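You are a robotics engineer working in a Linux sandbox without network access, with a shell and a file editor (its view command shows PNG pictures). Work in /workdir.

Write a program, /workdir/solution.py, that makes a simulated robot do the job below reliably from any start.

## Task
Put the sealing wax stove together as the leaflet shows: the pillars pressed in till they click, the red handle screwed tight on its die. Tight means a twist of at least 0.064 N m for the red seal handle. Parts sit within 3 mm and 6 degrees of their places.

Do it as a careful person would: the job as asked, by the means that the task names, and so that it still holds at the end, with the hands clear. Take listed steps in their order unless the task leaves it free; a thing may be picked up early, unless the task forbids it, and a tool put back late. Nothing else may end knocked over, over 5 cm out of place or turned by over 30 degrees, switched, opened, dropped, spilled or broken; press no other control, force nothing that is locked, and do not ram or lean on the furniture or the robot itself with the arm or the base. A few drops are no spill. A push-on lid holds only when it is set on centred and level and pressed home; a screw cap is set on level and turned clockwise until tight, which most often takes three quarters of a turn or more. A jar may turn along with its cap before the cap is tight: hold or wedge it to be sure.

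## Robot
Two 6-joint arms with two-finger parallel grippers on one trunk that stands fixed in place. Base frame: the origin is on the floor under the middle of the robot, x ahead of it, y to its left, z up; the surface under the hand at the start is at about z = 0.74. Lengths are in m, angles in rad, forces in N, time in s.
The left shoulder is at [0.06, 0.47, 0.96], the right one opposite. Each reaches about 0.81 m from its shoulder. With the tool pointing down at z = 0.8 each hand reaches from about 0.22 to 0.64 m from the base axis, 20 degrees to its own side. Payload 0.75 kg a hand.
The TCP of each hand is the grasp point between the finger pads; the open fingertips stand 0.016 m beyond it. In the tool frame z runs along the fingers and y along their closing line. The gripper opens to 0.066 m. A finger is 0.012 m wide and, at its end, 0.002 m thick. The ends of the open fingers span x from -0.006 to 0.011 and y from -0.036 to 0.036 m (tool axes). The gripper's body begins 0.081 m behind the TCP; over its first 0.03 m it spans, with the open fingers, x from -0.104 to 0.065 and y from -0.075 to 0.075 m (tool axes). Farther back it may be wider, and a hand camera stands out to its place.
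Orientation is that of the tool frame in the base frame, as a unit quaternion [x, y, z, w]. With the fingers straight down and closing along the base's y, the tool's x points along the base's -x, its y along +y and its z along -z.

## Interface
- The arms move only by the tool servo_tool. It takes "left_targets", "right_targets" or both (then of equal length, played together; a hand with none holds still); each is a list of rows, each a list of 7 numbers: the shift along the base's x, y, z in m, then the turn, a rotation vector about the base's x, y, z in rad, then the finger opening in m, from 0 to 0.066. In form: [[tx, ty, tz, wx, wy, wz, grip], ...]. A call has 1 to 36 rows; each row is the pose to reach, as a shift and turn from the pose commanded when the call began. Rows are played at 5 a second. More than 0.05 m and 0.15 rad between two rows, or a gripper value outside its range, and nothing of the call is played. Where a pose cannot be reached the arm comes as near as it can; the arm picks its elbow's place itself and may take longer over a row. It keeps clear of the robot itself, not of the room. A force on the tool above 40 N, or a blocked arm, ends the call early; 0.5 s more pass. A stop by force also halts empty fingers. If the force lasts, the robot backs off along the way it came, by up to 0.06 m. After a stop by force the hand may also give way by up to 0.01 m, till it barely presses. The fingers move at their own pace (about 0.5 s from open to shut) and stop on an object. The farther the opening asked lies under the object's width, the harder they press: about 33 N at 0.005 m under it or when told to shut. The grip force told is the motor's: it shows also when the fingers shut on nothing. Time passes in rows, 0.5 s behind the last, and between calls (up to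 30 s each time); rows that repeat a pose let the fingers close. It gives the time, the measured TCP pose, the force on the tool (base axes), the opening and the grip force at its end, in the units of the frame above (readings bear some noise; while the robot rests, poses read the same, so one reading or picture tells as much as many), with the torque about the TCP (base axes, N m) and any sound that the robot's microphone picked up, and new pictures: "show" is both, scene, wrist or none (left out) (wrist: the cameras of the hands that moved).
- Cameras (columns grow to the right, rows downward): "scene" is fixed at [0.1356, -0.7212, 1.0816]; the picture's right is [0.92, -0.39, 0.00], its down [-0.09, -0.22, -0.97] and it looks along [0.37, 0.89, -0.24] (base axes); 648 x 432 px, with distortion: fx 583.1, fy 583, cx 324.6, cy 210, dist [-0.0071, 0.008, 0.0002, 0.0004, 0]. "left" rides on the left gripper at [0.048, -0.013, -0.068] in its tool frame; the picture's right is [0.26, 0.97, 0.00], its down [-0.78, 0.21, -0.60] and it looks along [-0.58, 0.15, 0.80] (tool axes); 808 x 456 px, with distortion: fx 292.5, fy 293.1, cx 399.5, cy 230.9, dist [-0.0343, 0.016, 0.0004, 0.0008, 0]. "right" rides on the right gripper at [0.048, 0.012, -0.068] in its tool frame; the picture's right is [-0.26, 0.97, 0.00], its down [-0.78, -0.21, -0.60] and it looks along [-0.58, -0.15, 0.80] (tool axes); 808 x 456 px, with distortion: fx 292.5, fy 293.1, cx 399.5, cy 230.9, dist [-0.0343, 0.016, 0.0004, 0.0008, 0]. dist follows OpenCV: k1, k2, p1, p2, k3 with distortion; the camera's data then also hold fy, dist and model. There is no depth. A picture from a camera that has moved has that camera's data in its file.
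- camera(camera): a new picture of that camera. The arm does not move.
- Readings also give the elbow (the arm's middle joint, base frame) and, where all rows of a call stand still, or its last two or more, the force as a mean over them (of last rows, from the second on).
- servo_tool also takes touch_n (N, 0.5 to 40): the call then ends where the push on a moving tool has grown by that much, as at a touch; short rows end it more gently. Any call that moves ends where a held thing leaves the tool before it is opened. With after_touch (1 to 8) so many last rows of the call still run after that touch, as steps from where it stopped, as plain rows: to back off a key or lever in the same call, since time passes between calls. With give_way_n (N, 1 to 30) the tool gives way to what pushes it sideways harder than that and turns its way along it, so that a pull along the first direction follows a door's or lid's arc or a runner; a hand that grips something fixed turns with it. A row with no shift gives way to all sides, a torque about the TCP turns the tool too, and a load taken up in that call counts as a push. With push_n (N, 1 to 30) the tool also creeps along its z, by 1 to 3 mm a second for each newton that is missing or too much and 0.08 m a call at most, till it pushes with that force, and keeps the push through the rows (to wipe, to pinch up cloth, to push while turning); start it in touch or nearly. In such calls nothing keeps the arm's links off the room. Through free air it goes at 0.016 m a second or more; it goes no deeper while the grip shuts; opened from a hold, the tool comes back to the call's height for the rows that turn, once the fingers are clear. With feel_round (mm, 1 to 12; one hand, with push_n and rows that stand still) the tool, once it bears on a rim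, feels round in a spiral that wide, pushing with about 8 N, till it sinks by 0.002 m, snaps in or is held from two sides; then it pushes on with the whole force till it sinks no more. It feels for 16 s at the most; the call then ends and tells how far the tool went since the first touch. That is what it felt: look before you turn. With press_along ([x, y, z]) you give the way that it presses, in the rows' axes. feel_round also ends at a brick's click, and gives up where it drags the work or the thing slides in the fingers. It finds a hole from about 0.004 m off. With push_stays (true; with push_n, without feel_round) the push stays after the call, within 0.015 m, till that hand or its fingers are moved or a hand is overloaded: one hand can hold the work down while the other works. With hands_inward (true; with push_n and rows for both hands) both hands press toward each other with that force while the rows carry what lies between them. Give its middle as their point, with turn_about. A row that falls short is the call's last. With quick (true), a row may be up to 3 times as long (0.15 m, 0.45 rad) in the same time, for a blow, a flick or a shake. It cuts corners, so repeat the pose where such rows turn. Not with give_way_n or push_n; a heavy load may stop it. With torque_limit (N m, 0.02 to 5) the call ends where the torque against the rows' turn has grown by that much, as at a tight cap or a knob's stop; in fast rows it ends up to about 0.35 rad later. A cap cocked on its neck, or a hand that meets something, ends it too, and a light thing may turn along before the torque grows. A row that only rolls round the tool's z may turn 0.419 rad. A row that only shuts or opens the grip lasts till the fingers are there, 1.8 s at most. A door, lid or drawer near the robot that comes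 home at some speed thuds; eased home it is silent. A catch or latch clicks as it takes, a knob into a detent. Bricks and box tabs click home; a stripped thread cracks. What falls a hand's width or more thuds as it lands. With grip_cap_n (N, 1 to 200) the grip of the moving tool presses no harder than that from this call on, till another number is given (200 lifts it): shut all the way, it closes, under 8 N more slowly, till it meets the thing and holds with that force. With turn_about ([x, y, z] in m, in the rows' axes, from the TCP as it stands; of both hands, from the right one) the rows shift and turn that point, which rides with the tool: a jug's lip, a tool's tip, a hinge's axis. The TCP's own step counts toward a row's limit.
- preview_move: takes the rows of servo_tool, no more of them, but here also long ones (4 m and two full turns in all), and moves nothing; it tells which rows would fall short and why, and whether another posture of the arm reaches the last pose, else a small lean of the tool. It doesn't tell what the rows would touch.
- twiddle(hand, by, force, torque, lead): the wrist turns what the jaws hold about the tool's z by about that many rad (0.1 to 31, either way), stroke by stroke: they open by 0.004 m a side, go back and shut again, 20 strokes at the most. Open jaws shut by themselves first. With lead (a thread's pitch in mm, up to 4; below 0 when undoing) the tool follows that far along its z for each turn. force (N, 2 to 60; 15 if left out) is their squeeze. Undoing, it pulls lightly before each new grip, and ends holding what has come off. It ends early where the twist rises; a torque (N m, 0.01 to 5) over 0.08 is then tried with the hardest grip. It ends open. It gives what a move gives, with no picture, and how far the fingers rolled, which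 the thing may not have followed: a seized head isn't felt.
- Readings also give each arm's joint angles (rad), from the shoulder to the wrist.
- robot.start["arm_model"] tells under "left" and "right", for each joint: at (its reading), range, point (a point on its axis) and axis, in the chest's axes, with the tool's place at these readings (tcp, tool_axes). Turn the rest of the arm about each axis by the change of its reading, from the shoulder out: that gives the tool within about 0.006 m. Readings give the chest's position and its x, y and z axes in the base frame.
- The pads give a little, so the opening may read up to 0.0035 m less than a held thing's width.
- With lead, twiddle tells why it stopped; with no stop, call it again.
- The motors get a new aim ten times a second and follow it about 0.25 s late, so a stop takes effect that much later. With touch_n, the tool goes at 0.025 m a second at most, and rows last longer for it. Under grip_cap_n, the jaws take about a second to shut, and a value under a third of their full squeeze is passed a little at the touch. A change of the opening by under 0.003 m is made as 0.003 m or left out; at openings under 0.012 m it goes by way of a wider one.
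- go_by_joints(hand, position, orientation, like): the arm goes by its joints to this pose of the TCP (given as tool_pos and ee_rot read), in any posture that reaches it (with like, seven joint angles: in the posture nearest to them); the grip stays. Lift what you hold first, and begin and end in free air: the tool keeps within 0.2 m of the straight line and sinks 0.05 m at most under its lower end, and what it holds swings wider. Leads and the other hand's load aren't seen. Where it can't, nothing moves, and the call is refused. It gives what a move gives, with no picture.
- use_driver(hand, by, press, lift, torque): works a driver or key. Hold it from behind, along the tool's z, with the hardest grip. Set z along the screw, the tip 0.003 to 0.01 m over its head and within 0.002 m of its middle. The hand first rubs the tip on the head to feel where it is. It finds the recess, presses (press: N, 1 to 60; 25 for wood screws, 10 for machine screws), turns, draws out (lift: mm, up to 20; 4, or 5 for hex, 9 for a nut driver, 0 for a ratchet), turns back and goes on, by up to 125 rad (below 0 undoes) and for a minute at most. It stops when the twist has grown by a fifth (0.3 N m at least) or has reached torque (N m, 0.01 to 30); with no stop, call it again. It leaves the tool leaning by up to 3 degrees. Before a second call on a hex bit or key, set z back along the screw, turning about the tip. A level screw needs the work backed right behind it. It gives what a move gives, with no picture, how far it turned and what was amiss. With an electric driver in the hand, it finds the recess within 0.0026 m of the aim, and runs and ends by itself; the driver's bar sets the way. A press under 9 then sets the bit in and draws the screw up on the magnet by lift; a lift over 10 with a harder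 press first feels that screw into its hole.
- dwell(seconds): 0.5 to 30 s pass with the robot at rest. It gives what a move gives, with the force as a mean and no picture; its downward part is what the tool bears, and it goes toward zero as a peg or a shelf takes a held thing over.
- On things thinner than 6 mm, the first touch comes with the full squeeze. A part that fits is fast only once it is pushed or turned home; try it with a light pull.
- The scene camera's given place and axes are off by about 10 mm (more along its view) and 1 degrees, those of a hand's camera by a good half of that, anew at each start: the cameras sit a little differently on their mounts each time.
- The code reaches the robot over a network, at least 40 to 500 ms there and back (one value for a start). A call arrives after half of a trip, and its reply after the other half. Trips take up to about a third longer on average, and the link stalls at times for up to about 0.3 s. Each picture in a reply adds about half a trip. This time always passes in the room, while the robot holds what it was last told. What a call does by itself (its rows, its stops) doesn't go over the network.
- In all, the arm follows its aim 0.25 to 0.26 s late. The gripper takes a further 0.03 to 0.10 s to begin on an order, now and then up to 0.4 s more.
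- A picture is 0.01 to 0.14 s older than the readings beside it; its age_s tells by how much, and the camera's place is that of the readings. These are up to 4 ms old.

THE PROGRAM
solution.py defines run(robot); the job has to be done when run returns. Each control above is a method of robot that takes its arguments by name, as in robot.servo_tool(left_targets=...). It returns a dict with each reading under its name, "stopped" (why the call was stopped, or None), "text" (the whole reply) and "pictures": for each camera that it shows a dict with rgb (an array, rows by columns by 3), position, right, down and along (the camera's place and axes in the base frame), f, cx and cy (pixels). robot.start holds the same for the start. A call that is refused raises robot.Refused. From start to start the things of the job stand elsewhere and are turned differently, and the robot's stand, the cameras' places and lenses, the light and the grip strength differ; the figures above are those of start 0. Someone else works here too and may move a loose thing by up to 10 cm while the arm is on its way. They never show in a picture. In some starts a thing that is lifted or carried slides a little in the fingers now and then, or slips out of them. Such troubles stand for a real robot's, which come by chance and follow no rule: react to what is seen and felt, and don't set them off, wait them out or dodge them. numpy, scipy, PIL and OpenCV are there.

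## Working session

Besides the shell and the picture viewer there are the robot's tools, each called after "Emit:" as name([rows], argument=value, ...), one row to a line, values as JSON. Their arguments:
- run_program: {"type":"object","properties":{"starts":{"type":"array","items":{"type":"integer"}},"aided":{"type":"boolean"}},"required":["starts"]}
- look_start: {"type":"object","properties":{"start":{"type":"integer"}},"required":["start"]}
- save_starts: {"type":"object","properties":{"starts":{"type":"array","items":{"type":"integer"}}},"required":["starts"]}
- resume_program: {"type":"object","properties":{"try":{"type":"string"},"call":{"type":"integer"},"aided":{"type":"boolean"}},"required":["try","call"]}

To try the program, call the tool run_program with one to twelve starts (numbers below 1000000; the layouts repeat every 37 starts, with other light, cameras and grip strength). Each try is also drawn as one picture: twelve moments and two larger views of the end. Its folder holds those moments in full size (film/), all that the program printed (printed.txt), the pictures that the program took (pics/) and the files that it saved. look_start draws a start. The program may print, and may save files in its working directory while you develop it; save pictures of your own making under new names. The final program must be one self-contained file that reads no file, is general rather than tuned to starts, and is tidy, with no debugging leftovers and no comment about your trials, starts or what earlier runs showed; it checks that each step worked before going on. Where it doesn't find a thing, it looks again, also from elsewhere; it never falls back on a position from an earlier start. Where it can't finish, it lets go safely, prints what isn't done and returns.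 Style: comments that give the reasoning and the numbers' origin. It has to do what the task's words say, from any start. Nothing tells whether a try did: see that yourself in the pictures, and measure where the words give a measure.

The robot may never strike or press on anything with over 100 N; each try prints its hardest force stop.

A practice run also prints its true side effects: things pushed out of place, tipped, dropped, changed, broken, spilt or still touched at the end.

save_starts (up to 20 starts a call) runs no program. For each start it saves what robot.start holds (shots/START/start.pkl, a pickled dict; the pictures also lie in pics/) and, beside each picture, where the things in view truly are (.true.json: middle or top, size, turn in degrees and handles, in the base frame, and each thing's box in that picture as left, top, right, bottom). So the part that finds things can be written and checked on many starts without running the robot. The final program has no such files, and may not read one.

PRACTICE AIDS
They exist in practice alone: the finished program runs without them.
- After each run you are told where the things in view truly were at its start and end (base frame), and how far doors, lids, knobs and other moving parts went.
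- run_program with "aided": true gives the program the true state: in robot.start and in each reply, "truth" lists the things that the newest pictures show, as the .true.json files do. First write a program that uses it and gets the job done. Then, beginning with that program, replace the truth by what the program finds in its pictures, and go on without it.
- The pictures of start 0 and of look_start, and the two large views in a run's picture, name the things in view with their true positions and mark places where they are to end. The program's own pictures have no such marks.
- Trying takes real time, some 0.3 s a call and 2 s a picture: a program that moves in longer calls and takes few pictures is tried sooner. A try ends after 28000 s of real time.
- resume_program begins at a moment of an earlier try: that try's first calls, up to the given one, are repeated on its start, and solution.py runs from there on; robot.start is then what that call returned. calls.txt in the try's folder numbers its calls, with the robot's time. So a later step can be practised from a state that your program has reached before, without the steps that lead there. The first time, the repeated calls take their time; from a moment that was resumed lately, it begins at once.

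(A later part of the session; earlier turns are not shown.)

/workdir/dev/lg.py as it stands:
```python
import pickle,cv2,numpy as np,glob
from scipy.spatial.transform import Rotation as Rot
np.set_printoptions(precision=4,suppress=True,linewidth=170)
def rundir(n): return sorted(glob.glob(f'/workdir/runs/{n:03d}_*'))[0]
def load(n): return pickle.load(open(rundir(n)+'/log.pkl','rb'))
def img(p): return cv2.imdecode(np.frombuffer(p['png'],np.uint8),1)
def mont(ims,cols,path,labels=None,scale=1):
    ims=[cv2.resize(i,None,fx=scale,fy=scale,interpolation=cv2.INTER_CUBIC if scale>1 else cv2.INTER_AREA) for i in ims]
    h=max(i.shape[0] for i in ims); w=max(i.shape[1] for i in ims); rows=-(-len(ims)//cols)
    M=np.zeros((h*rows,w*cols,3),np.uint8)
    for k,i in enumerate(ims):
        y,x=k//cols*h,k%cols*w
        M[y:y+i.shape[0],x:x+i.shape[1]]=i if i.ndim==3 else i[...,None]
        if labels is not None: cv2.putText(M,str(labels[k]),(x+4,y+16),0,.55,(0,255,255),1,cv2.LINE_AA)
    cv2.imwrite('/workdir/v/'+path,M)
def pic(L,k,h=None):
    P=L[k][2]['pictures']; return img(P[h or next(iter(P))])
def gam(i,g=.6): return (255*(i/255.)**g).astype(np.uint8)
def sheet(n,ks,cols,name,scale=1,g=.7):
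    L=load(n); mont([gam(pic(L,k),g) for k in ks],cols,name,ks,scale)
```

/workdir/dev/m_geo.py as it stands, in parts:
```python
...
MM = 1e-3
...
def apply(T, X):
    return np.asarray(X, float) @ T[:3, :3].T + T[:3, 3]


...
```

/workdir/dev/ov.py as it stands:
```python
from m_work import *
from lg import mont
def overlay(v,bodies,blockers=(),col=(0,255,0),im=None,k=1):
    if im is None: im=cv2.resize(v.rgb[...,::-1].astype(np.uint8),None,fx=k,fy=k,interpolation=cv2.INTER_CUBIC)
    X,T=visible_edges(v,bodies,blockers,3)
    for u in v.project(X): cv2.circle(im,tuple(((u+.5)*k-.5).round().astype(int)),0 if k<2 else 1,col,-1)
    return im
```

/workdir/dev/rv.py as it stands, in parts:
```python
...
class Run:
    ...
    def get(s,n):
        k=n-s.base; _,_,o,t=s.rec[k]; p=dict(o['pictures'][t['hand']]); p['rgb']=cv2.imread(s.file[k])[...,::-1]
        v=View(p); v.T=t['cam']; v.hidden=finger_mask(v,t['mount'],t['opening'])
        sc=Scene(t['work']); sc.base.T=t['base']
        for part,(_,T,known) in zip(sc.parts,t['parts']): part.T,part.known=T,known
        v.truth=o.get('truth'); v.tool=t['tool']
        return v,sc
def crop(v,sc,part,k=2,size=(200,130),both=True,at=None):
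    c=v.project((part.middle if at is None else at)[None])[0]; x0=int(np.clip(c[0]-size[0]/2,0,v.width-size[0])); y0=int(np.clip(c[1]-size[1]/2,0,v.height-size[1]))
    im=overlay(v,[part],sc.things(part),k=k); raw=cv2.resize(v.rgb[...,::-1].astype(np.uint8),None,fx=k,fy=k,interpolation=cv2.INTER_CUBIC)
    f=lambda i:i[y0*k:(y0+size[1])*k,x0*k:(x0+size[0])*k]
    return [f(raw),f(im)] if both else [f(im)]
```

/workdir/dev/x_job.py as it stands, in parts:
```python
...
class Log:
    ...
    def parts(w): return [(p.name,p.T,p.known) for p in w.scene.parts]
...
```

```bash
cd /workdir/dev; cat m_model.py; sed -n '/^1[01][0-9] /p;/^12[0-6] /p' ../runs/025_start36/log.txt | cut -c1-170 | tail -42; cat z4.py
```

```text
from m_view import *
# ------------------------------------------------------------------ the kit
# The work frame has its origin on the felt under the middle of the walnut base,
# x away from the robot, y to its left, z up.  All sizes are the kit's own, in mm,
# measured from close-up pictures.

BASE_TOP = 18
STOVE = (0, 50)
CORNERS = [(21, -21), (21, 21), (-21, -21), (-21, 21)]
POCKET = (-25, -70)
FORK = (0, -22)
FORK_SEAT = 66.5
RACK_SLOTS = [(-10, 210), (-80, 210), (-10, 270), (-80, 270)]
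HOB_RAILS = (-140, 110)
STAND = (30, -240)
FELT = ((-205, 105), (-315, 355))
TABLE = -7
TABLE_EDGE = -270


def fixtures():
    """What is fixed on the project board; the cameras find their place by it."""
    rails = [Box((-175, -105), (110 + y - 3, 110 + y + 3), (0, 12), foot=False) for y in (-11, 11)]
    return [Body("felt", [Box(*FELT, (-0.01, 0), foot=False)]), Body("rails", rails),
            Body("rack", [Box((-105, 15), (185, 295), (0, 11), foot=False)]),
            Body("stand", [Box((10, 50), (-260, -220), (0, 14), foot=False), Mark(*STAND, 14, 9.35)]),
            Body("rest", [Box((-135, -105), (-221.6, -211.8), (0, 10), foot=False)])]


def base_shape():
    """The walnut base with its recesses and the spoon's fork; it lies loose on the felt."""
    sx, sy = STOVE
    solids = [Box((-50, 50), (-100, 100), (0, BASE_TOP), foot=False),
              Mark(sx, sy, BASE_TOP, 19.55), Mark(*POCKET, BASE_TOP, 12.6, square=True),
              Lathe([(BASE_TOP, 4.8), (23, 2.95), (64.4, 2.95)], rims=(0,), at=FORK),
              Box((-9.3, 9.3), (-24.9, -19.1), (64.4, FORK_SEAT))]
    solids += [Box(x, (-24.9, -19.1), (FORK_SEAT, 73), foot=False) for x in ((-9.3, -7.25), (7.25, 9.3))]
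    return solids + [Mark(sx + x, sy + y, BASE_TOP, 3.2) for x, y in CORNERS]


LEAFLET = (297, 210, 63 * DEG)  # an A3 sheet, its half width, and how steeply it stands


def leaflet_shape():
    """The leaflet and its prop; the origin is the middle of the sheet's lower edge."""
    length, half, slope = LEAFLET
    side = [(0, 0), (length * np.cos(slope), length * np.sin(slope)), (193, 0)]
    return [Placed(Box((0, length), (-half, half), (-0.01, 0)), pose(R=rot(-slope * EY))),
            Hull([(x, y, z) for x, z in side for y in (-half, half)])]


def rod(a, b, profile, rims=()):
    """A turned solid whose axis runs from a towards b (mm)."""
    return Placed(Lathe(profile, rims), pose(np.multiply(a, MM), turn_onto(EZ, np.subtract(b, a))))


def shape_of(kind):
    """A part's solids; its origin is the middle of its foot, z up when assembled."""
    if kind == "pillar":
        return [Lathe([(8, 5.9), (52, 5.9)]), Lathe([(0, 2.2), (1.3, 2.95), (8, 2.95)], rims=(0,)),
                Lathe([(52, 2.95), (58.7, 2.95), (60, 2.2)], rims=(2,))]
    if kind == "tea light":
        return [Lathe([(0, 18.9), (20, 19)])]
    if kind == "hob":
        marks = [Mark(x, y, z, r, facing=f) for z, f in ((0, -1), (4.8, 1))
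                 for x, y, r in [(0, 0, 13.4)] + [(x, y, 3.7) for x, y in CORNERS]]
        return [Box((-28, 28), (-28, 28), (0, 4.8))] + marks
    if kind == "die":
        return [Box((-11.9, 11.9), (-11.9, 11.9), (0, 17.6)),
                Lathe([(17.6, 3.8), (24.5, 3.8), (27, 2.9)], rims=(2,))]
    if kind == "handle":
        return [Lathe([(0, 8.5), (12.1, 8.4), (24.6, 7.25), (46.2, 13.5), (61.2, 13.5), (68.2, 6.5)], rims=(0, 1))]
    # The spoon: its cup with a flat lip and the wax in it, and along x the wire and the wooden grip.
    return [Lathe([(0, 9.2), (10.1, 12.6)]), Lathe([(10.1, 16.05), (11.3, 16.05)]), Mark(0, 0, 11.5, 11.85),
            rod((15.6, 0, 10.3), (35, 0, 16.1), [(0, 1.5), (20.2, 1.5)]),
            rod((0, 0, 16.1), (1, 0, 16.1), [(35, 1.5), (39.7, 1.5)]),
            rod((0, 0, 16.1), (1, 0, 16.1), [(39.7, 3.85), (44.5, 5.95), (104, 5.95), (105.6, 5.1)], rims=(0,))]


# ----------------------------------------------------------------- the hand
# Tool frame, mm.  A finger is a wedge whose end is 9.7 wide about x = 2.6.
# Its cross-sections are: z, the span of x, and the span of y from its inner face.

PAD_X = 2.6 * MM
FINGER = [(16, (-2.2, 7.5), (0, 2.3)), (-20, (-15.1, 14.9), (3.4, 17.5)), (-38, (-21.5, 19), (5.2, 24.5)),
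          (-46, (-24.5, 26), (6, 26)), (-54, (-27, 29), (7, 27.5)), (-70, (-20, 21), (8, 28))]
FINGER_LINES = [((7.47, -0.17, 16), (-2.17, -0.17, 16), 0.15, 0.85, 8),
                ((-2.17, -0.17, 16), (-18.66, 4.37, -30), 0.04, 1.0, 50),
                ((7.47, 2.27, 16), (14.85, 17.48, -20), 0.06, 0.9, 50)]


def on_finger(points, side, opening):
    """Points of one finger (mm, from its inner face) in the tool frame (m)."""
    return (np.array(points, float) * MM + opening / 2 * EY) * (1, side, 1)


# The rest of the hand, as cross-sections (z, span of x, span of y): the fingers'
# rail, the hand camera, a second camera's housing opposite it, and the wrist.
HOUSINGS = [[(-70, (-40, 30), (-75, 75)), (-115, (-40, 30), (-75, 75))],
            [(-70, (35, 60), (-28, 28)), (-82, (30, 65), (-28, 28)), (-111, (30, 65), (-28, 28))],
            [(-92, (-98, -62), (-28, 28)), (-120, (-112, -40), (-28, 28)), (-142, (-100, -35), (-28, 28))],
            [(-115, (-35, 35), (-45, 45)), (-230, (-35, 35), (-35, 35))]]


# The deck that the arms stand on, in the robot's frame, with 12 mm to spare.
DECK = ((-300, 207), (-700, 700), (600, 849))


def skin(sections, step):
    """Points about `step` apart on a solid lofted through these cross-sections."""
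    def between_ends(a, b):
        return np.linspace(a, b, 2 + int(np.abs(np.subtract(b, a)).max() / step))

    rows = np.array([(z, *xs, *ys) for z, xs, ys in sections], float)
    points = []
    for k, (z, x0, x1, y0, y1) in enumerate(np.vstack([between_ends(a, b) for a, b in zip(rows, rows[1:])])):
        points += [(x, y, z) for x in between_ends(x0, x1) for y in between_ends(y0, y1)
                   if k == 0 or x in (x0, x1) or y in (y0, y1)]
    return np.array(points)


FINGER_SKIN = np.vstack([skin(FINGER[:2], 4), skin(FINGER[1:], 9)])
HOUSING_SKIN = np.vstack([skin(sections, 12) for sections in HOUSINGS]) * MM
HAND_CORNERS = np.array([(x, y, z) for z, xs, ys in sum(HOUSINGS, []) for x in xs for y in ys]) * MM


def hand_skin(opening):
    return np.vstack([on_finger(FINGER_SKIN, side, opening) for side in (-1, 1)] + [HOUSING_SKIN])
100 look 147/0.87 inn [ 0.  -0.   0.1 -0.  -0.1 -0.1] base 382/0.79 [ 0.7 -0.6  0.1  0. ]
100    sight pillar True 0.77 moved [-1.7  1.   1.1  0.3  0.4  0.1] at [-10. 146.   6.] t90 true [-10. 146.   6.] t90 y53.0
101 move l t162 off [-0.1 -0.1  0.3  0.  -0.1  0.1] F [1.9, -0.2, -0.5] g30.0 q [-0.6  0.6  2.   0.  -0.3 -0. ]
102 look 131/0.75 inn [-0.3  0.  -0.3  0.2  0.  -0. ] base 316/0.73 [ 0.3 -0.5 -0.3 -0.1]
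102    sight pillar True 0.77 moved [-0.6  0.3 -0.1 -0.  -0.1  0. ] at [-11. 146.   6.] t90 true [-10. 146.   6.] t90 y53.0
103 grip l t164 off [ 0.   0.1  0.1  0.  -0.   0. ] F [0.4, -1.4, 0.7] g10.6 q [-0.6  0.6  2.   0.  -0.3 -0. ]
104 move l t165 off [-1.  -0.2 -0.9  0.   0.2 -0.1] F [7.2, -5.0, -9.0] g10.6 q [-0.6  0.5  2.   0.1 -0.2 -0.1]
105 look 127/0.71 inn [ 0.2 -0.1  0.1 -0.  -0.1 -0.1] base 690/0.73 [ 0.4 -0.2 -0.2  0. ]
105    held 0.86 slid [-0.1 -0.2 -0.1  0.1 -0.1  0.4] miss [-9.4 56.3 35.6] 90.0 true [-11. 145.  45.] t90 y52.0
106 move l t172 off [ 0.8 -0.3  0.1  0.2 -0.1 -0.1] F [0.0, -1.7, -1.6] g10.6 q [-0.4  0.9  1.1 -0.9  1.1 -1.4]
107 look 72/0.88 inn [-0.4 -0.9 -0.2 -0.1 -0.2  0.1] base 278/0.78 [ 0.9  1.5  2.7 -0.1]
107    held 0.68 slid [-0.   0.1  0.1 -0.1  0.3 -0.2] miss [ 0.4 -2.9 29.4] 1.0 true [22. 69. 71.] t180 y132.0
108 move l t173 off [-1.4  0.4 -1.6  0.   0.4  0.1] F [-6.7, 3.2, -1.8] g10.6 q [-0.4  0.9  1.1 -0.9  1.1 -1.3]
109 look 74/0.87 inn [-0.   0.1 -0.   0.   0.   0. ] base 269/0.78 [ 0.5  0.3  1.9 -0.1]
109    held 0.72 slid [-0.2  0.1  0.4  0.  -0.1  0.1] miss [-1.4  1.6 12.1] 0.3 true [20. 73. 53.] t179 y132.0
110 move l t176 off [ 0.1 -0.7  2.5 -0.2 -0.3 -0.2] F [-2.5, 0.6, -0.5] g10.6 q [-0.4  1.   1.1 -0.9  1.1 -1.3]
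111 look 74/0.89 inn [ 0.  -0.   0.2  0.  -0.  -0. ] base 269/0.80 [ 0.5  0.2  1.8 -0.2]
111    held 0.70 slid [-0.1 -0.  -0.1  0.  -0.2  0.1] miss [ 0.2 -0.4  6. ] 0.3 true [22. 71. 47.] t179 y132.0
112 move l t177 off [ 0.3 -0.8  3.9 -0.2 -0.1  0.2] F [-9.0, 3.4, 2.4] g10.6 q [-0.4  1.   1.1 -0.9  1.1 -1.3]
113 grip l t178 off [ 0.6  0.   0.9  0.  -0.1 -0.1] F [-11.8, 4.9, 2.0] g22.4 q [-0.4  1.   1.1 -0.9  1.1 -1.3]
114 move l t180 off [ 0.2 -0.3  0.8  0.  -0.3  0.1] F [3.7, -1.7, -2.6] g22.4 q [-0.4  0.9  1.1 -0.9  1.1 -1.4]
115 look 67/0.91 inn [-0.4 -0.1 -0.2 -0.   0.1 -0. ] base 294/0.67 [ 1.   0.9  2.6 -0.3]
115    sight pillar True 0.69 moved [-0.6 -0.1 -0.5 -1.   1.1 -0. ] at [21. 71. 43.] t1 miss [-1.7 -1.3 -0.2] 1.9 true [21. 71. 40.] t180 y135.0
116 move l t182 off [-0.1 -0.8  1.  -0.   0.  -0.1] F [-0.5, -0.3, -0.8] g22.4 q [-0.4  0.9  1.1 -0.9  1.1 -1.4]
117 grip l t183 off [ 0.  -0.3 -0.1 -0.3  0.2  0.3] F [1.0, -0.9, 0.7] g4.3 q [-0.4  0.9  1.1 -0.9  1.1 -1.4]
123    !! None stopped in row 1 (left hand): the force on the tool passed its limit at 48 N (the readings are from after the stop); the commanded pose is now the measured
124 grip l t189 off [ 0.7 -0.6  1.1 -0.3 -0.   0.1] F [-5.8, 3.4, 0.7] g18.5 q [-0.4  0.9  1.1 -0.8  1.1 -1.4]
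125 move l t191 off [ 4.3 -2.5  9.8 -0.9 -0.9  0. ] F [-5.8, 2.8, -1.8] g18.5 q [-0.4  0.9  1.  -0.8  1.1 -1.4]
126 look 72/0.87 inn [ 0.6 -0.1  0.3 -0.1 -0.   0.1] base 279/0.63 [ 0.9  0.5  2.3 -0.2]
126    sight pillar True 0.70 moved [-0.4 -0.3  0.1 -0.5  1.1 -0. ] at [21. 71. 43.] t0 miss [-0.8 -0.1  0.6] 1.0 true [21. 71. 40.] t180 y135.0
from rv import *
import sys
ims=[];lab=[]
for a in sys.argv[1:]:
    name,n=a.split(':'); R=Run(name); v,sc=R.get(int(n)); ims.append(v.rgb[...,::-1].astype(np.uint8)); lab.append(a)
mont(ims,2,'a.png',lab,scale=.8)
```

```bash
cd /workdir/dev; cat rv.py | head -60; python z4.py 025_start36:100 025_start36:102 025_start36:105 025_start36:107; python - <<'E'
import pickle
b,rec=pickle.load(open('/workdir/runs/025_start36/log.pkl','rb'))
for n in (100,115,126,149):
    print(n,[t for t in rec[n][2]['truth'] if 'pillar' in t['name']])
E
```

```text
from m_job import *
import pickle,glob,json,cv2,os
from lg import mont,gam
from ov import overlay
np.set_printoptions(precision=1,suppress=True,linewidth=190)
U6=np.repeat([MM,DEG],3)
class Run:
    def __init__(s,name):
        s.d='/workdir/runs/'+name; s.base,s.rec=pickle.load(open(s.d+'/log.pkl','rb'))
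        files=sorted(f for f in glob.glob(s.d+'/pics/*.png') if not os.path.basename(f).startswith('000'))
        ks=[k for k,r in enumerate(s.rec) if k and r[2].get('pictures')]
        s.file=dict(zip(ks[::-1],files[::-1])); s.ks=ks
    def looks(s): return [k+s.base for k in s.ks if 'cam' in s.rec[k][3]]
    def get(s,n):
        k=n-s.base; _,_,o,t=s.rec[k]; p=dict(o['pictures'][t['hand']]); p['rgb']=cv2.imread(s.file[k])[...,::-1]
        v=View(p); v.T=t['cam']; v.hidden=finger_mask(v,t['mount'],t['opening'])
        sc=Scene(t['work']); sc.base.T=t['base']
        for part,(_,T,known) in zip(sc.parts,t['parts']): part.T,part.known=T,known
        v.truth=o.get('truth'); v.tool=t['tool']
        return v,sc
def crop(v,sc,part,k=2,size=(200,130),both=True,at=None):
    c=v.project((part.middle if at is None else at)[None])[0]; x0=int(np.clip(c[0]-size[0]/2,0,v.width-size[0])); y0=int(np.clip(c[1]-size[1]/2,0,v.height-size[1]))
    im=overlay(v,[part],sc.things(part),k=k); raw=cv2.resize(v.rgb[...,::-1].astype(np.uint8),None,fx=k,fy=k,interpolation=cv2.INTER_CUBIC)
    f=lambda i:i[y0*k:(y0+size[1])*k,x0*k:(x0+size[0])*k]
    return [f(raw),f(im)] if both else [f(im)]
100 [{'name': 'brass pillar', 'centre': [0.495, 0.176, 0.753], 'size': [0.012, 0.012, 0.06], 'yaw': 53.0, 'tilt': 90, 'foot_top_z': [0.745, 0.761]}, {'name': 'brass pillar', 'centre': [0.425, 0.3, 0.78], 'size': [0.012, 0.012, 0.06], 'yaw': 90.0, 'tilt': 0, 'foot_top_z': [0.75, 0.81]}, {'name': 'brass pillar', 'centre': [0.526, 0.059, 0.787], 'size': [0.012, 0.012, 0.06], 'yaw': 75.0, 'tilt': 0, 'foot_top_z': [0.757, 0.817]}, {'name': 'brass pillar', 'centre': [0.495, 0.3, 0.78], 'size': [0.012, 0.012, 0.06], 'yaw': 90.0, 'tilt': 0, 'foot_top_z': [0.75, 0.81]}]
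115 [{'name': 'brass pillar', 'centre': [0.526, 0.101, 0.787], 'size': [0.012, 0.012, 0.06], 'yaw': 135.0, 'tilt': 180, 'foot_top_z': [0.757, 0.817]}, {'name': 'brass pillar', 'centre': [0.425, 0.3, 0.78], 'size': [0.012, 0.012, 0.06], 'yaw': 90.0, 'tilt': 0, 'foot_top_z': [0.75, 0.81]}, {'name': 'brass pillar', 'centre': [0.526, 0.059, 0.787], 'size': [0.012, 0.012, 0.06], 'yaw': 75.0, 'tilt': 0, 'foot_top_z': [0.757, 0.817]}, {'name': 'brass pillar', 'centre': [0.495, 0.3, 0.78], 'size': [0.012, 0.012, 0.06], 'yaw': 90.0, 'tilt': 0, 'foot_top_z': [0.75, 0.81]}]
126 [{'name': 'brass pillar', 'centre': [0.526, 0.101, 0.787], 'size': [0.012, 0.012, 0.06], 'yaw': 135.0, 'tilt': 180, 'foot_top_z': [0.757, 0.817]}, {'name': 'brass pillar', 'centre': [0.425, 0.3, 0.78], 'size': [0.012, 0.012, 0.06], 'yaw': 90.0, 'tilt': 0, 'foot_top_z': [0.75, 0.81]}, {'name': 'brass pillar', 'centre': [0.526, 0.059, 0.787], 'size': [0.012, 0.012, 0.06], 'yaw': 75.0, 'tilt': 0, 'foot_top_z': [0.757, 0.817]}, {'name': 'brass pillar', 'centre': [0.495, 0.3, 0.78], 'size': [0.012, 0.012, 0.06], 'yaw': 90.0, 'tilt': 0, 'foot_top_z': [0.75, 0.81]}]
149 [{'name': 'brass pillar', 'centre': [0.526, 0.101, 0.787], 'size': [0.012, 0.012, 0.06], 'yaw': 135.0, 'tilt': 180, 'foot_top_z': [0.757, 0.817]}, {'name': 'brass pillar', 'centre': [0.425, 0.3, 0.78], 'size': [0.012, 0.012, 0.06], 'yaw': 90.0, 'tilt': 0, 'foot_top_z': [0.75, 0.81]}, {'name': 'brass pillar', 'centre': [0.526, 0.059, 0.787], 'size': [0.012, 0.012, 0.06], 'yaw': 75.0, 'tilt': 0, 'foot_top_z': [0.757, 0.817]}, {'name': 'brass pillar', 'centre': [0.495, 0.3, 0.78], 'size': [0.012, 0.012, 0.06], 'yaw': 90.0, 'tilt': 0, 'foot_top_z': [0.75, 0.81]}]
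```

View /workdir/v/a.png

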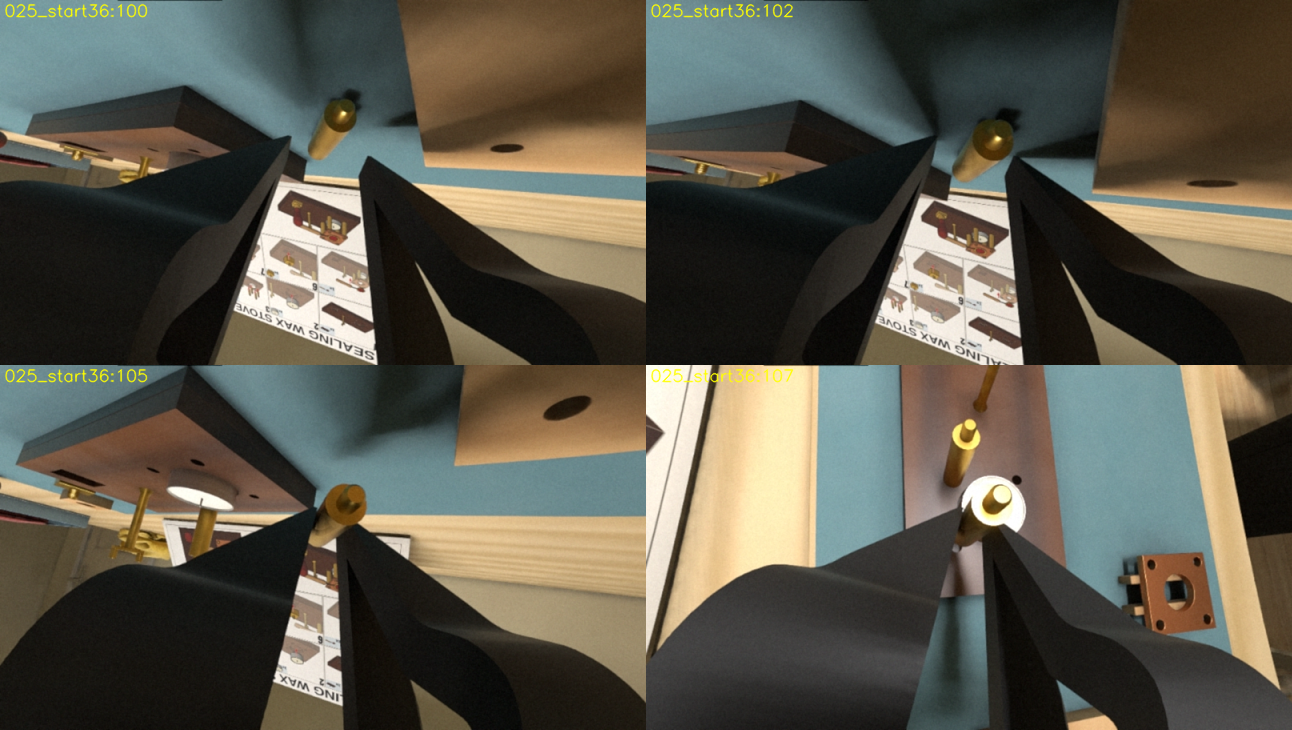

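```bash
cd /workdir/dev; cat > z8.py <<'E'
from rv import *
import sys
ims=[];lab=[]
for a in sys.argv[1:]:
    name,n,i,z=a.split(':'); R=Run(name); v,sc=R.get(int(n)); p=sc.parts[int(i)]
    c=crop(v,sc,p,k=4,size=(100,90),at=apply(p.T,np.array([0,0,float(z)])*MM))
    ims+=c; lab+=[a,'']
mont(ims,4,'a.png',lab,scale=.8)
E
grep -nE "STEP|held" ../runs/025_start36/log.txt | cut -c1-150 | sed -n 1,24p; python z8.py 025_start36:107:2:56 025_start36:115:2:56 025_start36:105:2:56 025_start36:149:2:56
```

```text
9:11 --- STEP tea light t 22.4
23:20    held 0.76 slid [-0.   0.1  0.2  0.4  0.7 -0.3] miss [-176.9  256.3   32.4] 0.8 true [-177.  306.   50.] t0 y140.0
34:26 --- STEP tea light t 42.5
58:41    held 0.81 slid [-0.2  0.1 -0.1  0.1  0.3 -0.1] miss [-166.4  253.    33. ] 0.5 true [-167.  303.   50.] t0 y140.0
61:43    held 0.71 slid [ 0.  -0.2 -0.4 -1.   1.   0.8] miss [-2.3  0.7 35.7] 1.3 true [-2. 50. 53.] t0 y103.0
64:45    held 0.89 slid [ 0.   0.2  0.2  0.6 -1.  -0.4] miss [-1.3  2.4 11.7] 0.7 true [-1. 53. 29.] t1 y104.0
67:47    held 0.89 slid [ 0.2 -0.  -0.4  0.   0.3 -0. ] miss [-0.9  1.   3.2] 0.6 true [-1. 51. 20.] t0 y103.0
72:50 --- STEP pillar t 76.9
86:59    held 0.87 slid [ 0.3  0.  -0.3 -0.1 -0.3  0.1] miss [-29.5 181.5  34.9] 0.7 true [ -8. 210.  75.] t0 y90.0
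89:61    held 0.87 slid [ 0.   0.   0.  -0.   0.1  0. ] miss [-0.8 -3.2 31. ] 0.4 true [21. 26. 71.] t0 y75.0
92:63    held 0.85 slid [-0.1  0.   0.1 -0.   0.1  0. ] miss [-1.3  0.5 13. ] 0.2 true [20. 29. 53.] t0 y75.0
95:65    held 0.79 slid [ 0.1 -0.  -0.1 -0.  -0.2  0. ] miss [-0.3 -0.   3.5] 0.3 true [21. 29. 43.] t0 y75.0
105:75 --- STEP pillar t 103.2
119:84    held 0.82 slid [-0.1  0.   0.  -0.3 -0.   0.2] miss [-98.6 137.6  33.2] 0.3 true [-78. 209.  73.] t1 y91.0
130:90 --- STEP pillar t 118.5
154:105    held 0.86 slid [-0.1 -0.2 -0.1  0.1 -0.1  0.4] miss [-9.4 56.3 35.6] 90.0 true [-11. 145.  45.] t90 y52.0
157:107    held 0.68 slid [-0.   0.1  0.1 -0.1  0.3 -0.2] miss [ 0.4 -2.9 29.4] 1.0 true [22. 69. 71.] t180 y132.0
160:109    held 0.72 slid [-0.2  0.1  0.4  0.  -0.1  0.1] miss [-1.4  1.6 12.1] 0.3 true [20. 73. 53.] t179 y132.0
163:111    held 0.70 slid [-0.1 -0.  -0.1  0.  -0.2  0.1] miss [ 0.2 -0.4  6. ] 0.3 true [22. 71. 47.] t179 y132.0
200:146 --- STEP pillar t 219.6
235:225 --- STEP pillar t 291.2
271:265 --- STEP pillar t 336.3
306:344 --- STEP pillar t 410.3
341:423 --- STEP pillar t 484.3
```

View /workdir/v/a.png

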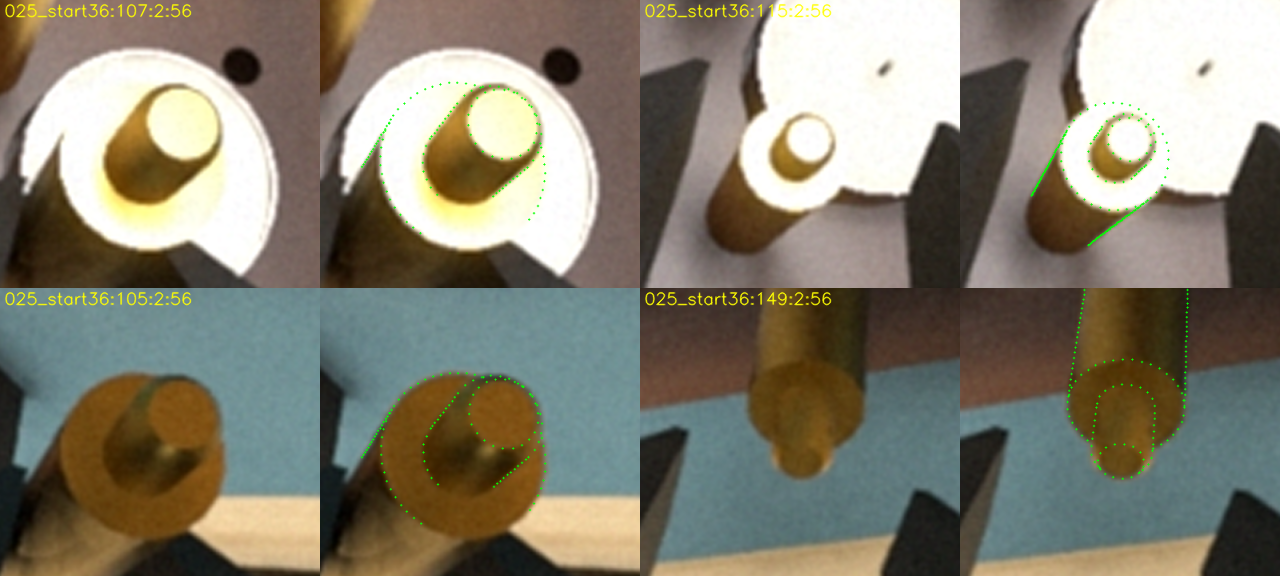

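```bash
cd /workdir/dev; python z8.py 025_start36:61:1:56 025_start36:63:1:56 025_start36:59:1:56 025_start36:109:2:56; for s in 2 5 9; do echo == $s; grep -E "STEP|TROUBLE|DROP|scan|sight|snap" ../runs/025_start$s/log.txt | cut -c1-175 | sed 's/moved \[[^]]*\]//' | awk '/DROP !! pillar/{f+=1} f>='$([ $s = 2 ] && echo 2 || echo 1) | head -22; done
```

```text
== 2
172 DROP !! pillar 0.60 z 81
172 TROUBLE the pillar slipped out of the fingers
177    sight pillar False 0.12  at [-22.  72.  40.] t0 miss [ 0.  -0.1 -0.1] 0.0 true [20. 71. 40.] t0 y74.0
180    sight pillar False 0.20  at [-22.  72.  40.] t0 miss [ 0.  0. -0.] 0.0 true [20. 71. 40.] t0 y74.0
180 --- STEP pillar t 291.5
180 scan 10.8s pillar 0.97  d0.30 [173. 191.  -0.]; pillar 0.88  d0.23 [-10. -68.  34.]; pillar 0.86  d0.24 [ 37. -60.  26.]
182 scan 3.6s 
184 scan 4.5s 
186 scan 7.2s pillar 1.84  d0.24 [-76. 160.  10.]; pillar 0.84  d0.30 [ 25. -56.  43.]
188 scan 5.1s pillar 1.72 OK d0.18 [-76. 160.   9.]
190    sight pillar True 0.71  at [-75. 158.   9.] t81 true [-76. 160.   9.] t99 y-136.0
192    sight pillar True 0.74  at [-76. 160.  10.] t81 true [-76. 160.   9.] t99 y-136.0
194    sight pillar True 0.46  at [-81. 155.   7.] t87 true [-82. 156.   6.] t90 y-147.0
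197    sight pillar True 0.61  at [-83. 157.   7.] t90 true [-82. 156.   6.] t90 y-147.0
199    sight pillar True 0.80  at [-82. 156.   6.] t90 true [-82. 156.   6.] t90 y-147.0
201    sight pillar True 0.76  at [-82. 156.   6.] t90 true [-82. 156.   6.] t90 y-147.0
214    sight pillar True 0.81  at [-22.  71.  42.] t1 miss [0.  0.1 1.5] 0.6 true [-22.  71.  40.] t180 y-4.0
222    sight pillar True 0.78  at [-21.  71.  41.] t0 miss [ 0.2 -0.1  1. ] 0.5 true [-21.  71.  40.] t180 y-11.0
227    sight pillar True 0.84  at [-21.  71.  42.] t1 miss [0.3 0.  2.4] 0.5 true [-21.  71.  40.] t180 y-11.0
232    sight pillar True 0.81  at [-21.  71.  42.] t1 miss [ 0.2 -0.   2. ] 0.4 true [-21.  71.  40.] t180 y-11.0
237 TROUBLE a pillar didn't click
242 --- STEP pillar t 436.4
== 5
70 DROP !! pillar 0.87 z 77
70 TROUBLE the pillar slipped out of the fingers
75    sight pillar False 0.12  at [21. 30. 40.] t0 miss [ 0.  -0.1 -0. ] 0.0 true [16. 52. 35.] t90 y156.0
78    sight pillar False 0.14  at [21. 29. 40.] t0 miss [-0. -0.  0.] 0.0 true [16. 52. 35.] t90 y156.0
78 --- STEP pillar t 124.3
78 scan 8.1s pillar 1.35 OK d0.14 [17. 51. 33.]
80    sight pillar True 0.79  at [17. 52. 36.] t89 true [16. 52. 35.] t90 y156.0
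82    sight pillar True 0.85  at [16. 52. 36.] t89 true [16. 52. 35.] t90 y156.0
84    sight pillar True 0.81  at [17. 52. 35.] t90 true [16. 52. 35.] t90 y156.0
86    sight pillar True 0.85  at [17. 52. 35.] t90 true [16. 52. 35.] t90 y156.0
99    sight pillar True 0.81  at [21. 30. 40.] t0 miss [-0.6 -0.1  0.2] 0.0 true [21. 29. 40.] t180 y123.0
114    sight pillar True 0.90  at [21. 30. 41.] t0 miss [-0.3 -0.7  0.2] 0.2 true [21. 29. 40.] t180 y122.0
119    sight pillar True 0.85  at [21. 30. 41.] t0 miss [-0.2 -0.7  0.1] 0.3 true [21. 29. 40.] t180 y122.0
124    sight pillar True 0.85  at [21. 30. 41.] t0 miss [-0.2 -0.7  0.1] 0.3 true [21. 29. 40.] t180 y122.0
129 TROUBLE a pillar didn't click
134 --- STEP pillar t 234.8
137    sight pillar True 0.73  at [21. 30. 41.] t0 miss [-0.4 -0.3  0.6] 0.1 true [21. 29. 40.] t180 y122.0
152    sight pillar True 0.72  at [20. 30. 41.] t1 miss [-0.3  0.   1. ] 0.7 true [21. 29. 40.] t180 y122.0
157    sight pillar True 0.80  at [20. 30. 41.] t0 miss [-0.5  0.   0.8] 0.3 true [21. 29. 40.] t180 y122.0
162    sight pillar True 0.74  at [20. 30. 41.] t0 miss [-0.4 -0.   0.5] 0.2 true [21. 29. 40.] t180 y122.0
167 TROUBLE a pillar didn't click
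172 --- STEP pillar t 286.3
== 9
117 DROP !! pillar 0.62 z 139
117 TROUBLE the pillar slipped out of the fingers
121 --- STEP pillar t 212.4
121 scan 6.0s pillar 1.05  d0.24 [ 33. -67.  31.]; pillar 0.80  d0.22 [ 12. -71.  42.]
124 scan 6.3s pillar 1.49 OK d0.28 [-99.  98.   7.]
127    sight pillar True 0.76  at [-98.  98.   7.] t91 true [-99.  98.   6.] t90 y175.0
129    sight pillar True 0.77  at [-99.  98.   6.] t90 true [-99.  98.   6.] t90 y175.0
131    sight pillar True 0.77  at [-98.  98.   7.] t91 true [-99.  98.   6.] t90 y175.0
133    sight pillar True 0.80  at [-98.  98.   7.] t91 true [-99.  98.   6.] t90 y175.0
135    sight pillar True 0.80  at [-98.  98.   7.] t91 true [-99.  98.   6.] t90 y175.0
144    sight pillar True 0.74  at [-156.  199.    5.] t90 true [-156.  199.    6.] t90 y60.0
146    sight pillar True 0.87  at [-156.  200.    5.] t91 true [-156.  199.    6.] t90 y60.0
148    sight pillar True 0.85  at [-156.  200.    6.] t91 true [-156.  199.    6.] t90 y60.0
150    sight pillar True 0.88  at [-156.  199.    6.] t90 true [-156.  199.    6.] t90 y60.0
163    sight pillar True 0.79  at [-22.  30.  40.] t1 miss [-0.3  0.4  0. ] 0.7 true [-22.  29.  40.] t180 y16.0
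168    sight pillar True 0.82  at [-21.  29.  40.] t1 miss [ 0.2 -0.2  0.2] 1.3 true [-21.  29.  40.] t180 y13.0
173    sight pillar True 0.83  at [-22.  29.  40.] t1 miss [ 0.2 -0.   0.2] 1.2 true [-21.  29.  40.] t180 y16.0
178    sight pillar True 0.79  at [-21.  29.  40.] t1 miss [ 0.1 -0.1  0.3] 1.5 true [-21.  29.  40.] t180 y15.0
183 TROUBLE a pillar didn't click
187 --- STEP pillar t 411.2
190    sight pillar True 0.71  at [-22.  30.  42.] t1 miss [-0.4  0.7  1.7] 0.8 true [-21.  29.  40.] t180 y10.0
207    sight pillar True 0.77  at [-23.  30.  42.] t0 miss [-1.   0.5  2. ] 0.5 true [-22.  29.  40.] t180 y2.0
```

View /workdir/v/a.png

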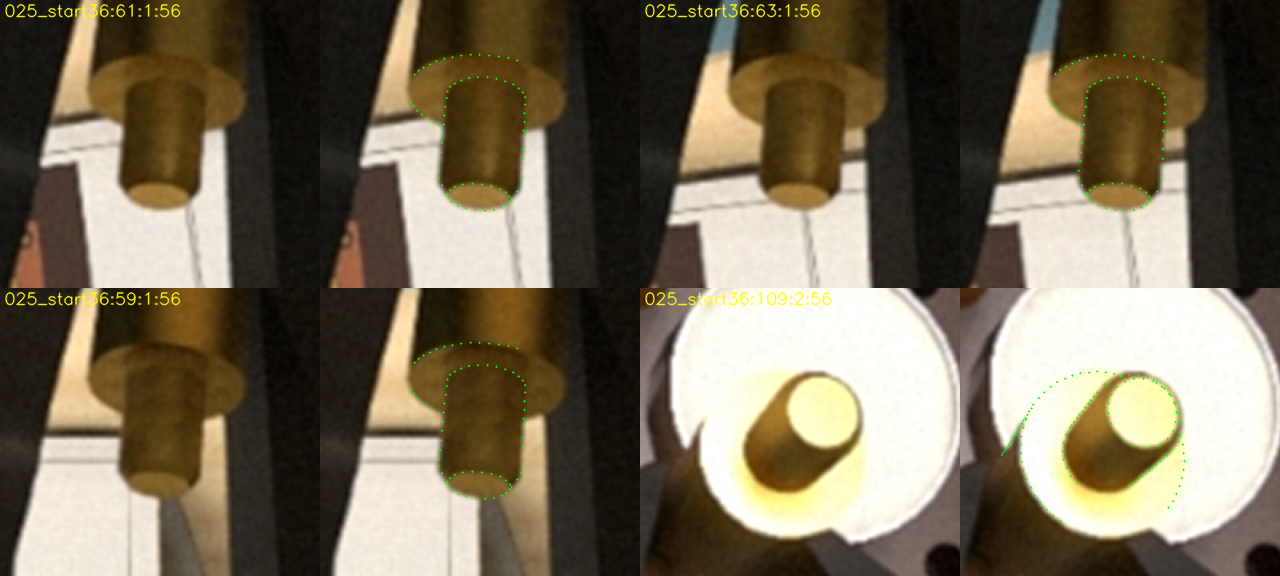

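```bash
cd /workdir/runs; f(){ grep -E "STEP|TROUBLE|DROP|scan|sight|PLAN|held|recover" 025_start$1/log.txt | cut -c1-175 | sed 's/moved \[[^]]*\]//;s/slid \[[^]]*\]//' | awk "/DROP !! $2/{f=1} f" | head -$3; }; echo == 25; f 25 tea 14; echo == 30; f 30 die 22; echo == 32; f 32 spoon 12;  python - <<'E'
import pickle
for s,n in ((32,'spoon'),(30,'die'),(25,'tea')):
    b,rec=pickle.load(open('/workdir/runs/025_start%d/log.pkl'%s,'rb'))
    print([t for r in rec for t in (r[2].get('truth') or []) if n in t['name']][-1])
E
```

```text
== 25
27 DROP !! tea light 0.91 z 68
27 TROUBLE the tea light slipped out of the fingers
27 --- recover
32    sight tea light True 0.81  at [-4. 50. 15.] t1 miss [-2.7  0.6 -3.9] 0.7 true [ 30. 143.  10.] t0 y-47.0
35    sight tea light True 0.77  at [-3. 52. 13.] t1 miss [-1.3  1.8 -5.7] 1.1 true [ 30. 143.  10.] t0 y-47.0
35 --- STEP pillar t 62.6
35 PLAN pillar left 0.1 direct lean 20 side 0 spare 9
37    sight pillar True 0.83  at [ -9. 210.  32.] t0 true [-10. 210.  33.] t0 y90.0
39    sight pillar True 0.87  at [ -9. 210.  33.] t1 true [-10. 210.  33.] t0 y90.0
41    sight pillar True 0.85  at [-10. 210.  33.] t0 true [-10. 210.  33.] t0 y90.0
43    sight pillar True 0.84  at [-10. 210.  33.] t0 true [-10. 210.  33.] t0 y90.0
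46    held 0.76  miss [-31.7 182.4  31.7] 0.6 true [-11. 211.  71.] t1 y90.0
48    held 0.79  miss [-0.9 -1.9 31.2] 0.4 true [20. 27. 71.] t0 y92.0
50    held 0.68  miss [ 0.3 -0.6 14.7] 0.1 true [21. 28. 55.] t0 y92.0
== 30
262 DROP !! die 0.64 z 67
262 TROUBLE the die slipped out of the fingers
262 --- recover
267    sight hob True 0.77  at [ 0. 51. 64.] t0 miss [ 0.4  0.1 -0.2] 0.3 true [-0. 50. 65.] t0 y-90.0
268    sight spoon True 0.73  at [-0.  6. 67.] t0 miss [-0.  -0.2 -0.3] 0.5 true [-1.  5. 67.] t0 y-90.0
269    sight die True 0.60  at [-28. -70.  22.] t0 miss [-3.4 -0.3  0.5] 0.4 true [ -58. -155.   12.] t90 y-12.0
272    sight die True 0.57  at [-28. -71.  21.] t1 miss [-3.4 -0.9 -0.5] 1.0 true [ -58. -155.   12.] t90 y-12.0
272 --- STEP die t 400.0
272 PLAN die right 3.0 direct lean 15 side 1 spare 9
274    sight die True 0.46  at [-29. -72.  21.] t2 miss [-3.2 -2.1 -0.8] 2.0 true [ -58. -155.   12.] t90 y-12.0
276    sight die True 0.57  at [-29. -73.  20.] t0 miss [-4.  -2.6 -2. ] 0.1 true [ -58. -155.   12.] t90 y-12.0
278    sight die True 0.51  at [-29. -72.  20.] t1 miss [-4.3 -2.8 -2.7] 0.5 true [ -58. -155.   12.] t90 y-12.0
280    sight die True 0.46  at [-28. -72.  19.] t0 miss [-3.8 -2.4 -3. ] 0.3 true [ -58. -155.   12.] t90 y-12.0
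283 TROUBLE the fingers shut to 0.0 mm on the die
283 --- recover
288    sight hob True 0.76  at [ 0. 51. 65.] t0 miss [ 0.4 -0.1 -0. ] 0.6 true [-0. 50. 65.] t0 y-90.0
289    sight spoon True 0.72  at [-0.  6. 67.] t1 miss [-0.1 -0.2 -0.2] 0.8 true [-1.  5. 67.] t0 y-90.0
290    sight die True 0.53  at [-28. -70.  25.] t16 miss [-7.3 -0.2  3.4] 16.5 true [ -58. -155.   12.] t90 y-12.0
293    sight die True 0.58  at [-28. -71.  21.] t1 miss [-3.5 -0.9 -0.5] 1.0 true [ -58. -155.   12.] t90 y-12.0
293 --- STEP die t 424.0
293 PLAN die right 3.0 direct lean 15 side 1 spare 9
295    sight die True 0.45  at [-29. -72.  21.] t1 miss [-3.4 -2.4 -0.5] 1.5 true [ -58. -155.   12.] t90 y-12.0
== 32
219 DROP !! spoon 0.57 z 121
219 TROUBLE the spoon slipped out of the fingers
219 --- recover
224    sight hob True 0.74  at [-0. 51. 64.] t0 miss [ 0.1  0.2 -0.3] 0.2 true [-1. 51. 65.] t0 y-90.0
224 --- STEP spoon t 322.3
224 scan 0.2s 
226 scan 0.2s 
228 scan 4.8s 
230 scan 0.2s 
232 scan 5.2s 
234 scan 0.2s 
236 scan 0.2s 
{'name': 'wax melting spoon', 'centre': [0.419, -0.065, 0.757], 'size': [0.122, 0.032, 0.022], 'yaw': -83.0, 'tilt': 157, 'foot_top_z': [0.741, 0.774]}
{'name': 'square brass seal die', 'centre': [0.447, -0.125, 0.759], 'size': [0.024, 0.024, 0.027], 'yaw': -12.0, 'tilt': 90, 'foot_top_z': [0.747, 0.771]}
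{'name': 'tea light', 'centre': [0.535, 0.173, 0.757], 'size': [0.038, 0.038, 0.021], 'yaw': -47.0, 'tilt': 0, 'foot_top_z': [0.747, 0.768]}
```

```bash
cd /workdir/runs; grep -E "STEP|TROUBLE|DROP|scan|sight|PLAN|held|recover|!!" 025_start25/log.txt | cut -c1-175 | sed 's/moved \[[^]]*\]//;s/slid \[[^]]*\]//' | awk "/STEP handle/{f=1} f" | head -24; cd ../dev; python - <<'E'
import pickle,glob
b,rec=pickle.load(open('/workdir/runs/025_start25/log.pkl','rb'))
last=None
for n,r in enumerate(rec):
    for t in r[2].get('truth') or []:
        if 'red' in t['name'] and t['centre']!=last: print(n,t['centre'],t['tilt'],t['yaw']); last=t['centre']
print([t for t in rec[0][2]['truth'] if 'board' in t['name'] or 'leaf' in t['name']])
for d in sorted(glob.glob('/workdir/runs/0[12]*/log.pkl')):
    b,rec=pickle.load(open(d,'rb'))
    L=[(n,t['tilt']) for n,r in enumerate(rec) if len(r)>2 and isinstance(r[2],dict) for t in r[2].get('truth') or [] if ('tea' in t['name'] and t['tilt']>60)]
    if L: print(d,L[:3],len(L))
E
```

```text
284 --- STEP handle t 437.5
284 PLAN handle right 1.9 direct lean 40 side -7 spare 9
286    sight handle False 0.13  at [ 119. -111.   11.] t73 true [ 212. -125.    5.] t82 y10.0
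286 scan 0.2s 
289 scan 0.7s handle 1.36 OK d0.28 [ 213. -125.    5.]
289 PLAN handle !! none
292    sight handle True 0.72  at [ 213. -126.    4.] t82 true [ 212. -125.    5.] t82 y10.0
292 PLAN handle !! none
295    sight handle True 0.73  at [ 213. -125.    4.] t82 true [ 212. -125.    5.] t82 y10.0
295 PLAN handle !! none
298    sight handle True 0.74  at [ 214. -124.    4.] t82 true [ 212. -125.    5.] t82 y10.0
298 PLAN handle !! none
301    sight handle True 0.72  at [ 213. -125.    5.] t82 true [ 212. -125.    5.] t82 y10.0
301 PLAN handle !! none
304    sight handle True 0.71  at [ 214. -125.    5.] t82 true [ 212. -125.    5.] t82 y10.0
304 PLAN handle !! none
307    sight handle True 0.74  at [ 214. -124.    4.] t82 true [ 212. -125.    5.] t82 y10.0
307 PLAN handle !! none
310    sight handle True 0.72  at [ 213. -125.    4.] t82 true [ 212. -125.    5.] t82 y10.0
310 TROUBLE the handle can't be got hold of
310 --- recover
315    sight hob True 0.80  at [-2. 51. 64.] t0 miss [-0.2  0.9 -0.1] 0.1 true [-2. 51. 65.] t0 y-89.0
316    sight spoon True 0.74  at [-1.  7. 67.] t0 miss [ 0.4  1.4 -0.2] 0.4 true [-2.  6. 67.] t0 y-90.0
317    sight die True 0.74  at [-24. -69.  19.] t1 miss [ 1.2  0.2 -2.9] 0.7 true [-26. -69.  21.] t0 y-90.0
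0 [0.624, -0.076, 0.757] 75 50.0
53 [0.717, -0.095, 0.752] 82 10.0
237 [0.5, -0.687, 0.775] 0 -89.0
238 [0.717, -0.095, 0.752] 82 10.0
238 [0.5, -0.687, 0.775] 0 -89.0
239 [0.717, -0.095, 0.752] 82 10.0
265 [0.5, -0.687, 0.775] 0 -89.0
266 [0.717, -0.095, 0.752] 82 10.0
[{'name': 'wax project board', 'centre': [0.455, 0.05, 0.75], 'size': [0.68, 0.32, 0.021], 'yaw': -90.0, 'tilt': 0, 'foot_top_z': [0.74, 0.761]}]
```

```bash
cd /workdir/dev; python z4.py 025_start25:289 025_start25:292; ls ../runs/025_start25; python - <<'E'
import pickle,glob
# where did the handle / die / others get displaced in all the runs
for d in sorted(glob.glob('/workdir/runs/0[12]*/log.pkl')):
    b,rec=pickle.load(open(d,'rb'))
    if b: continue
    t0={t['name']:t for t in rec[0][2].get('truth') or []}
    if 'wax project board' not in t0: continue
    c=t0['wax project board']['centre']
    out=[]
    for key in ('red seal','die','tea light','melting spoon'):
        seq=[(n,t) for n,r in enumerate(rec) for t in r[2].get('truth') or [] if key in t['name']]
        if not seq: continue
        p0=seq[0][1]['centre']
        for n,t in seq:
            p=t['centre']
            if abs(p[0]-p0[0])+abs(p[1]-p0[1])>.02:
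                if p[2]<p0[2]+.003 and not any(r[0]=='servo_tool' and 0 for r in rec[:n]): out.append((key,n,[round((p0[0]-c[0]-.05)*1000),round((p0[1]-c[1]+.02)*1000)],[round((p[0]-c[0]-.05)*1000),round((p[1]-c[1]+.02)*1000)]))
                break
    if out and d.split('/')[-2]>='017': print(d.split('/')[-2],out)
E
```

```text
calls.txt
ck_013.pkl
ck_035.pkl
ck_067.pkl
ck_094.pkl
ck_123.pkl
ck_151.pkl
ck_170.pkl
ck_192.pkl
ck_211.pkl
ck_235.pkl
ck_254.pkl
ck_284.pkl
ck_317.pkl
ck_348.pkl
ck_379.pkl
ck_410.pkl
ck_441.pkl
ck_472.pkl
ck_515.pkl
film
film.png
log.pkl
log.txt
pics
printed.txt
solution.py
017_start4 [('die', 181, [119, -292], [146, -354])]
018_start1 [('die', 216, [-46, -198], [-67, -265])]
022_start16 [('die', 232, [97, -131], [94, -167])]
022_start19 [('tea light', 22, [-142, 347], [-121, 342])]
022_start25 [('red seal', 39, [119, -106], [211, -126])]
025_start25 [('red seal', 53, [119, -106], [212, -125]), ('die', 247, [-67, -292], [-59, -277]), ('tea light', 26, [-47, 344], [30, 143]), ('melting spoon', 205, [-164, -137], [-152, -120])]
025_start30 [('die', 261, [-59, -207], [-58, -155]), ('melting spoon', 220, [1, -311], [46, -171])]
025_start32 [('melting spoon', 218, [-135, -193], [-86, -95])]
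025_start35 [('red seal', 287, [-200, -65], [-202, -84]), ('die', 234, [123, -212], [34, -138])]
025_start5 [('tea light', 31, [-204, 232], [-138, 175])]
```

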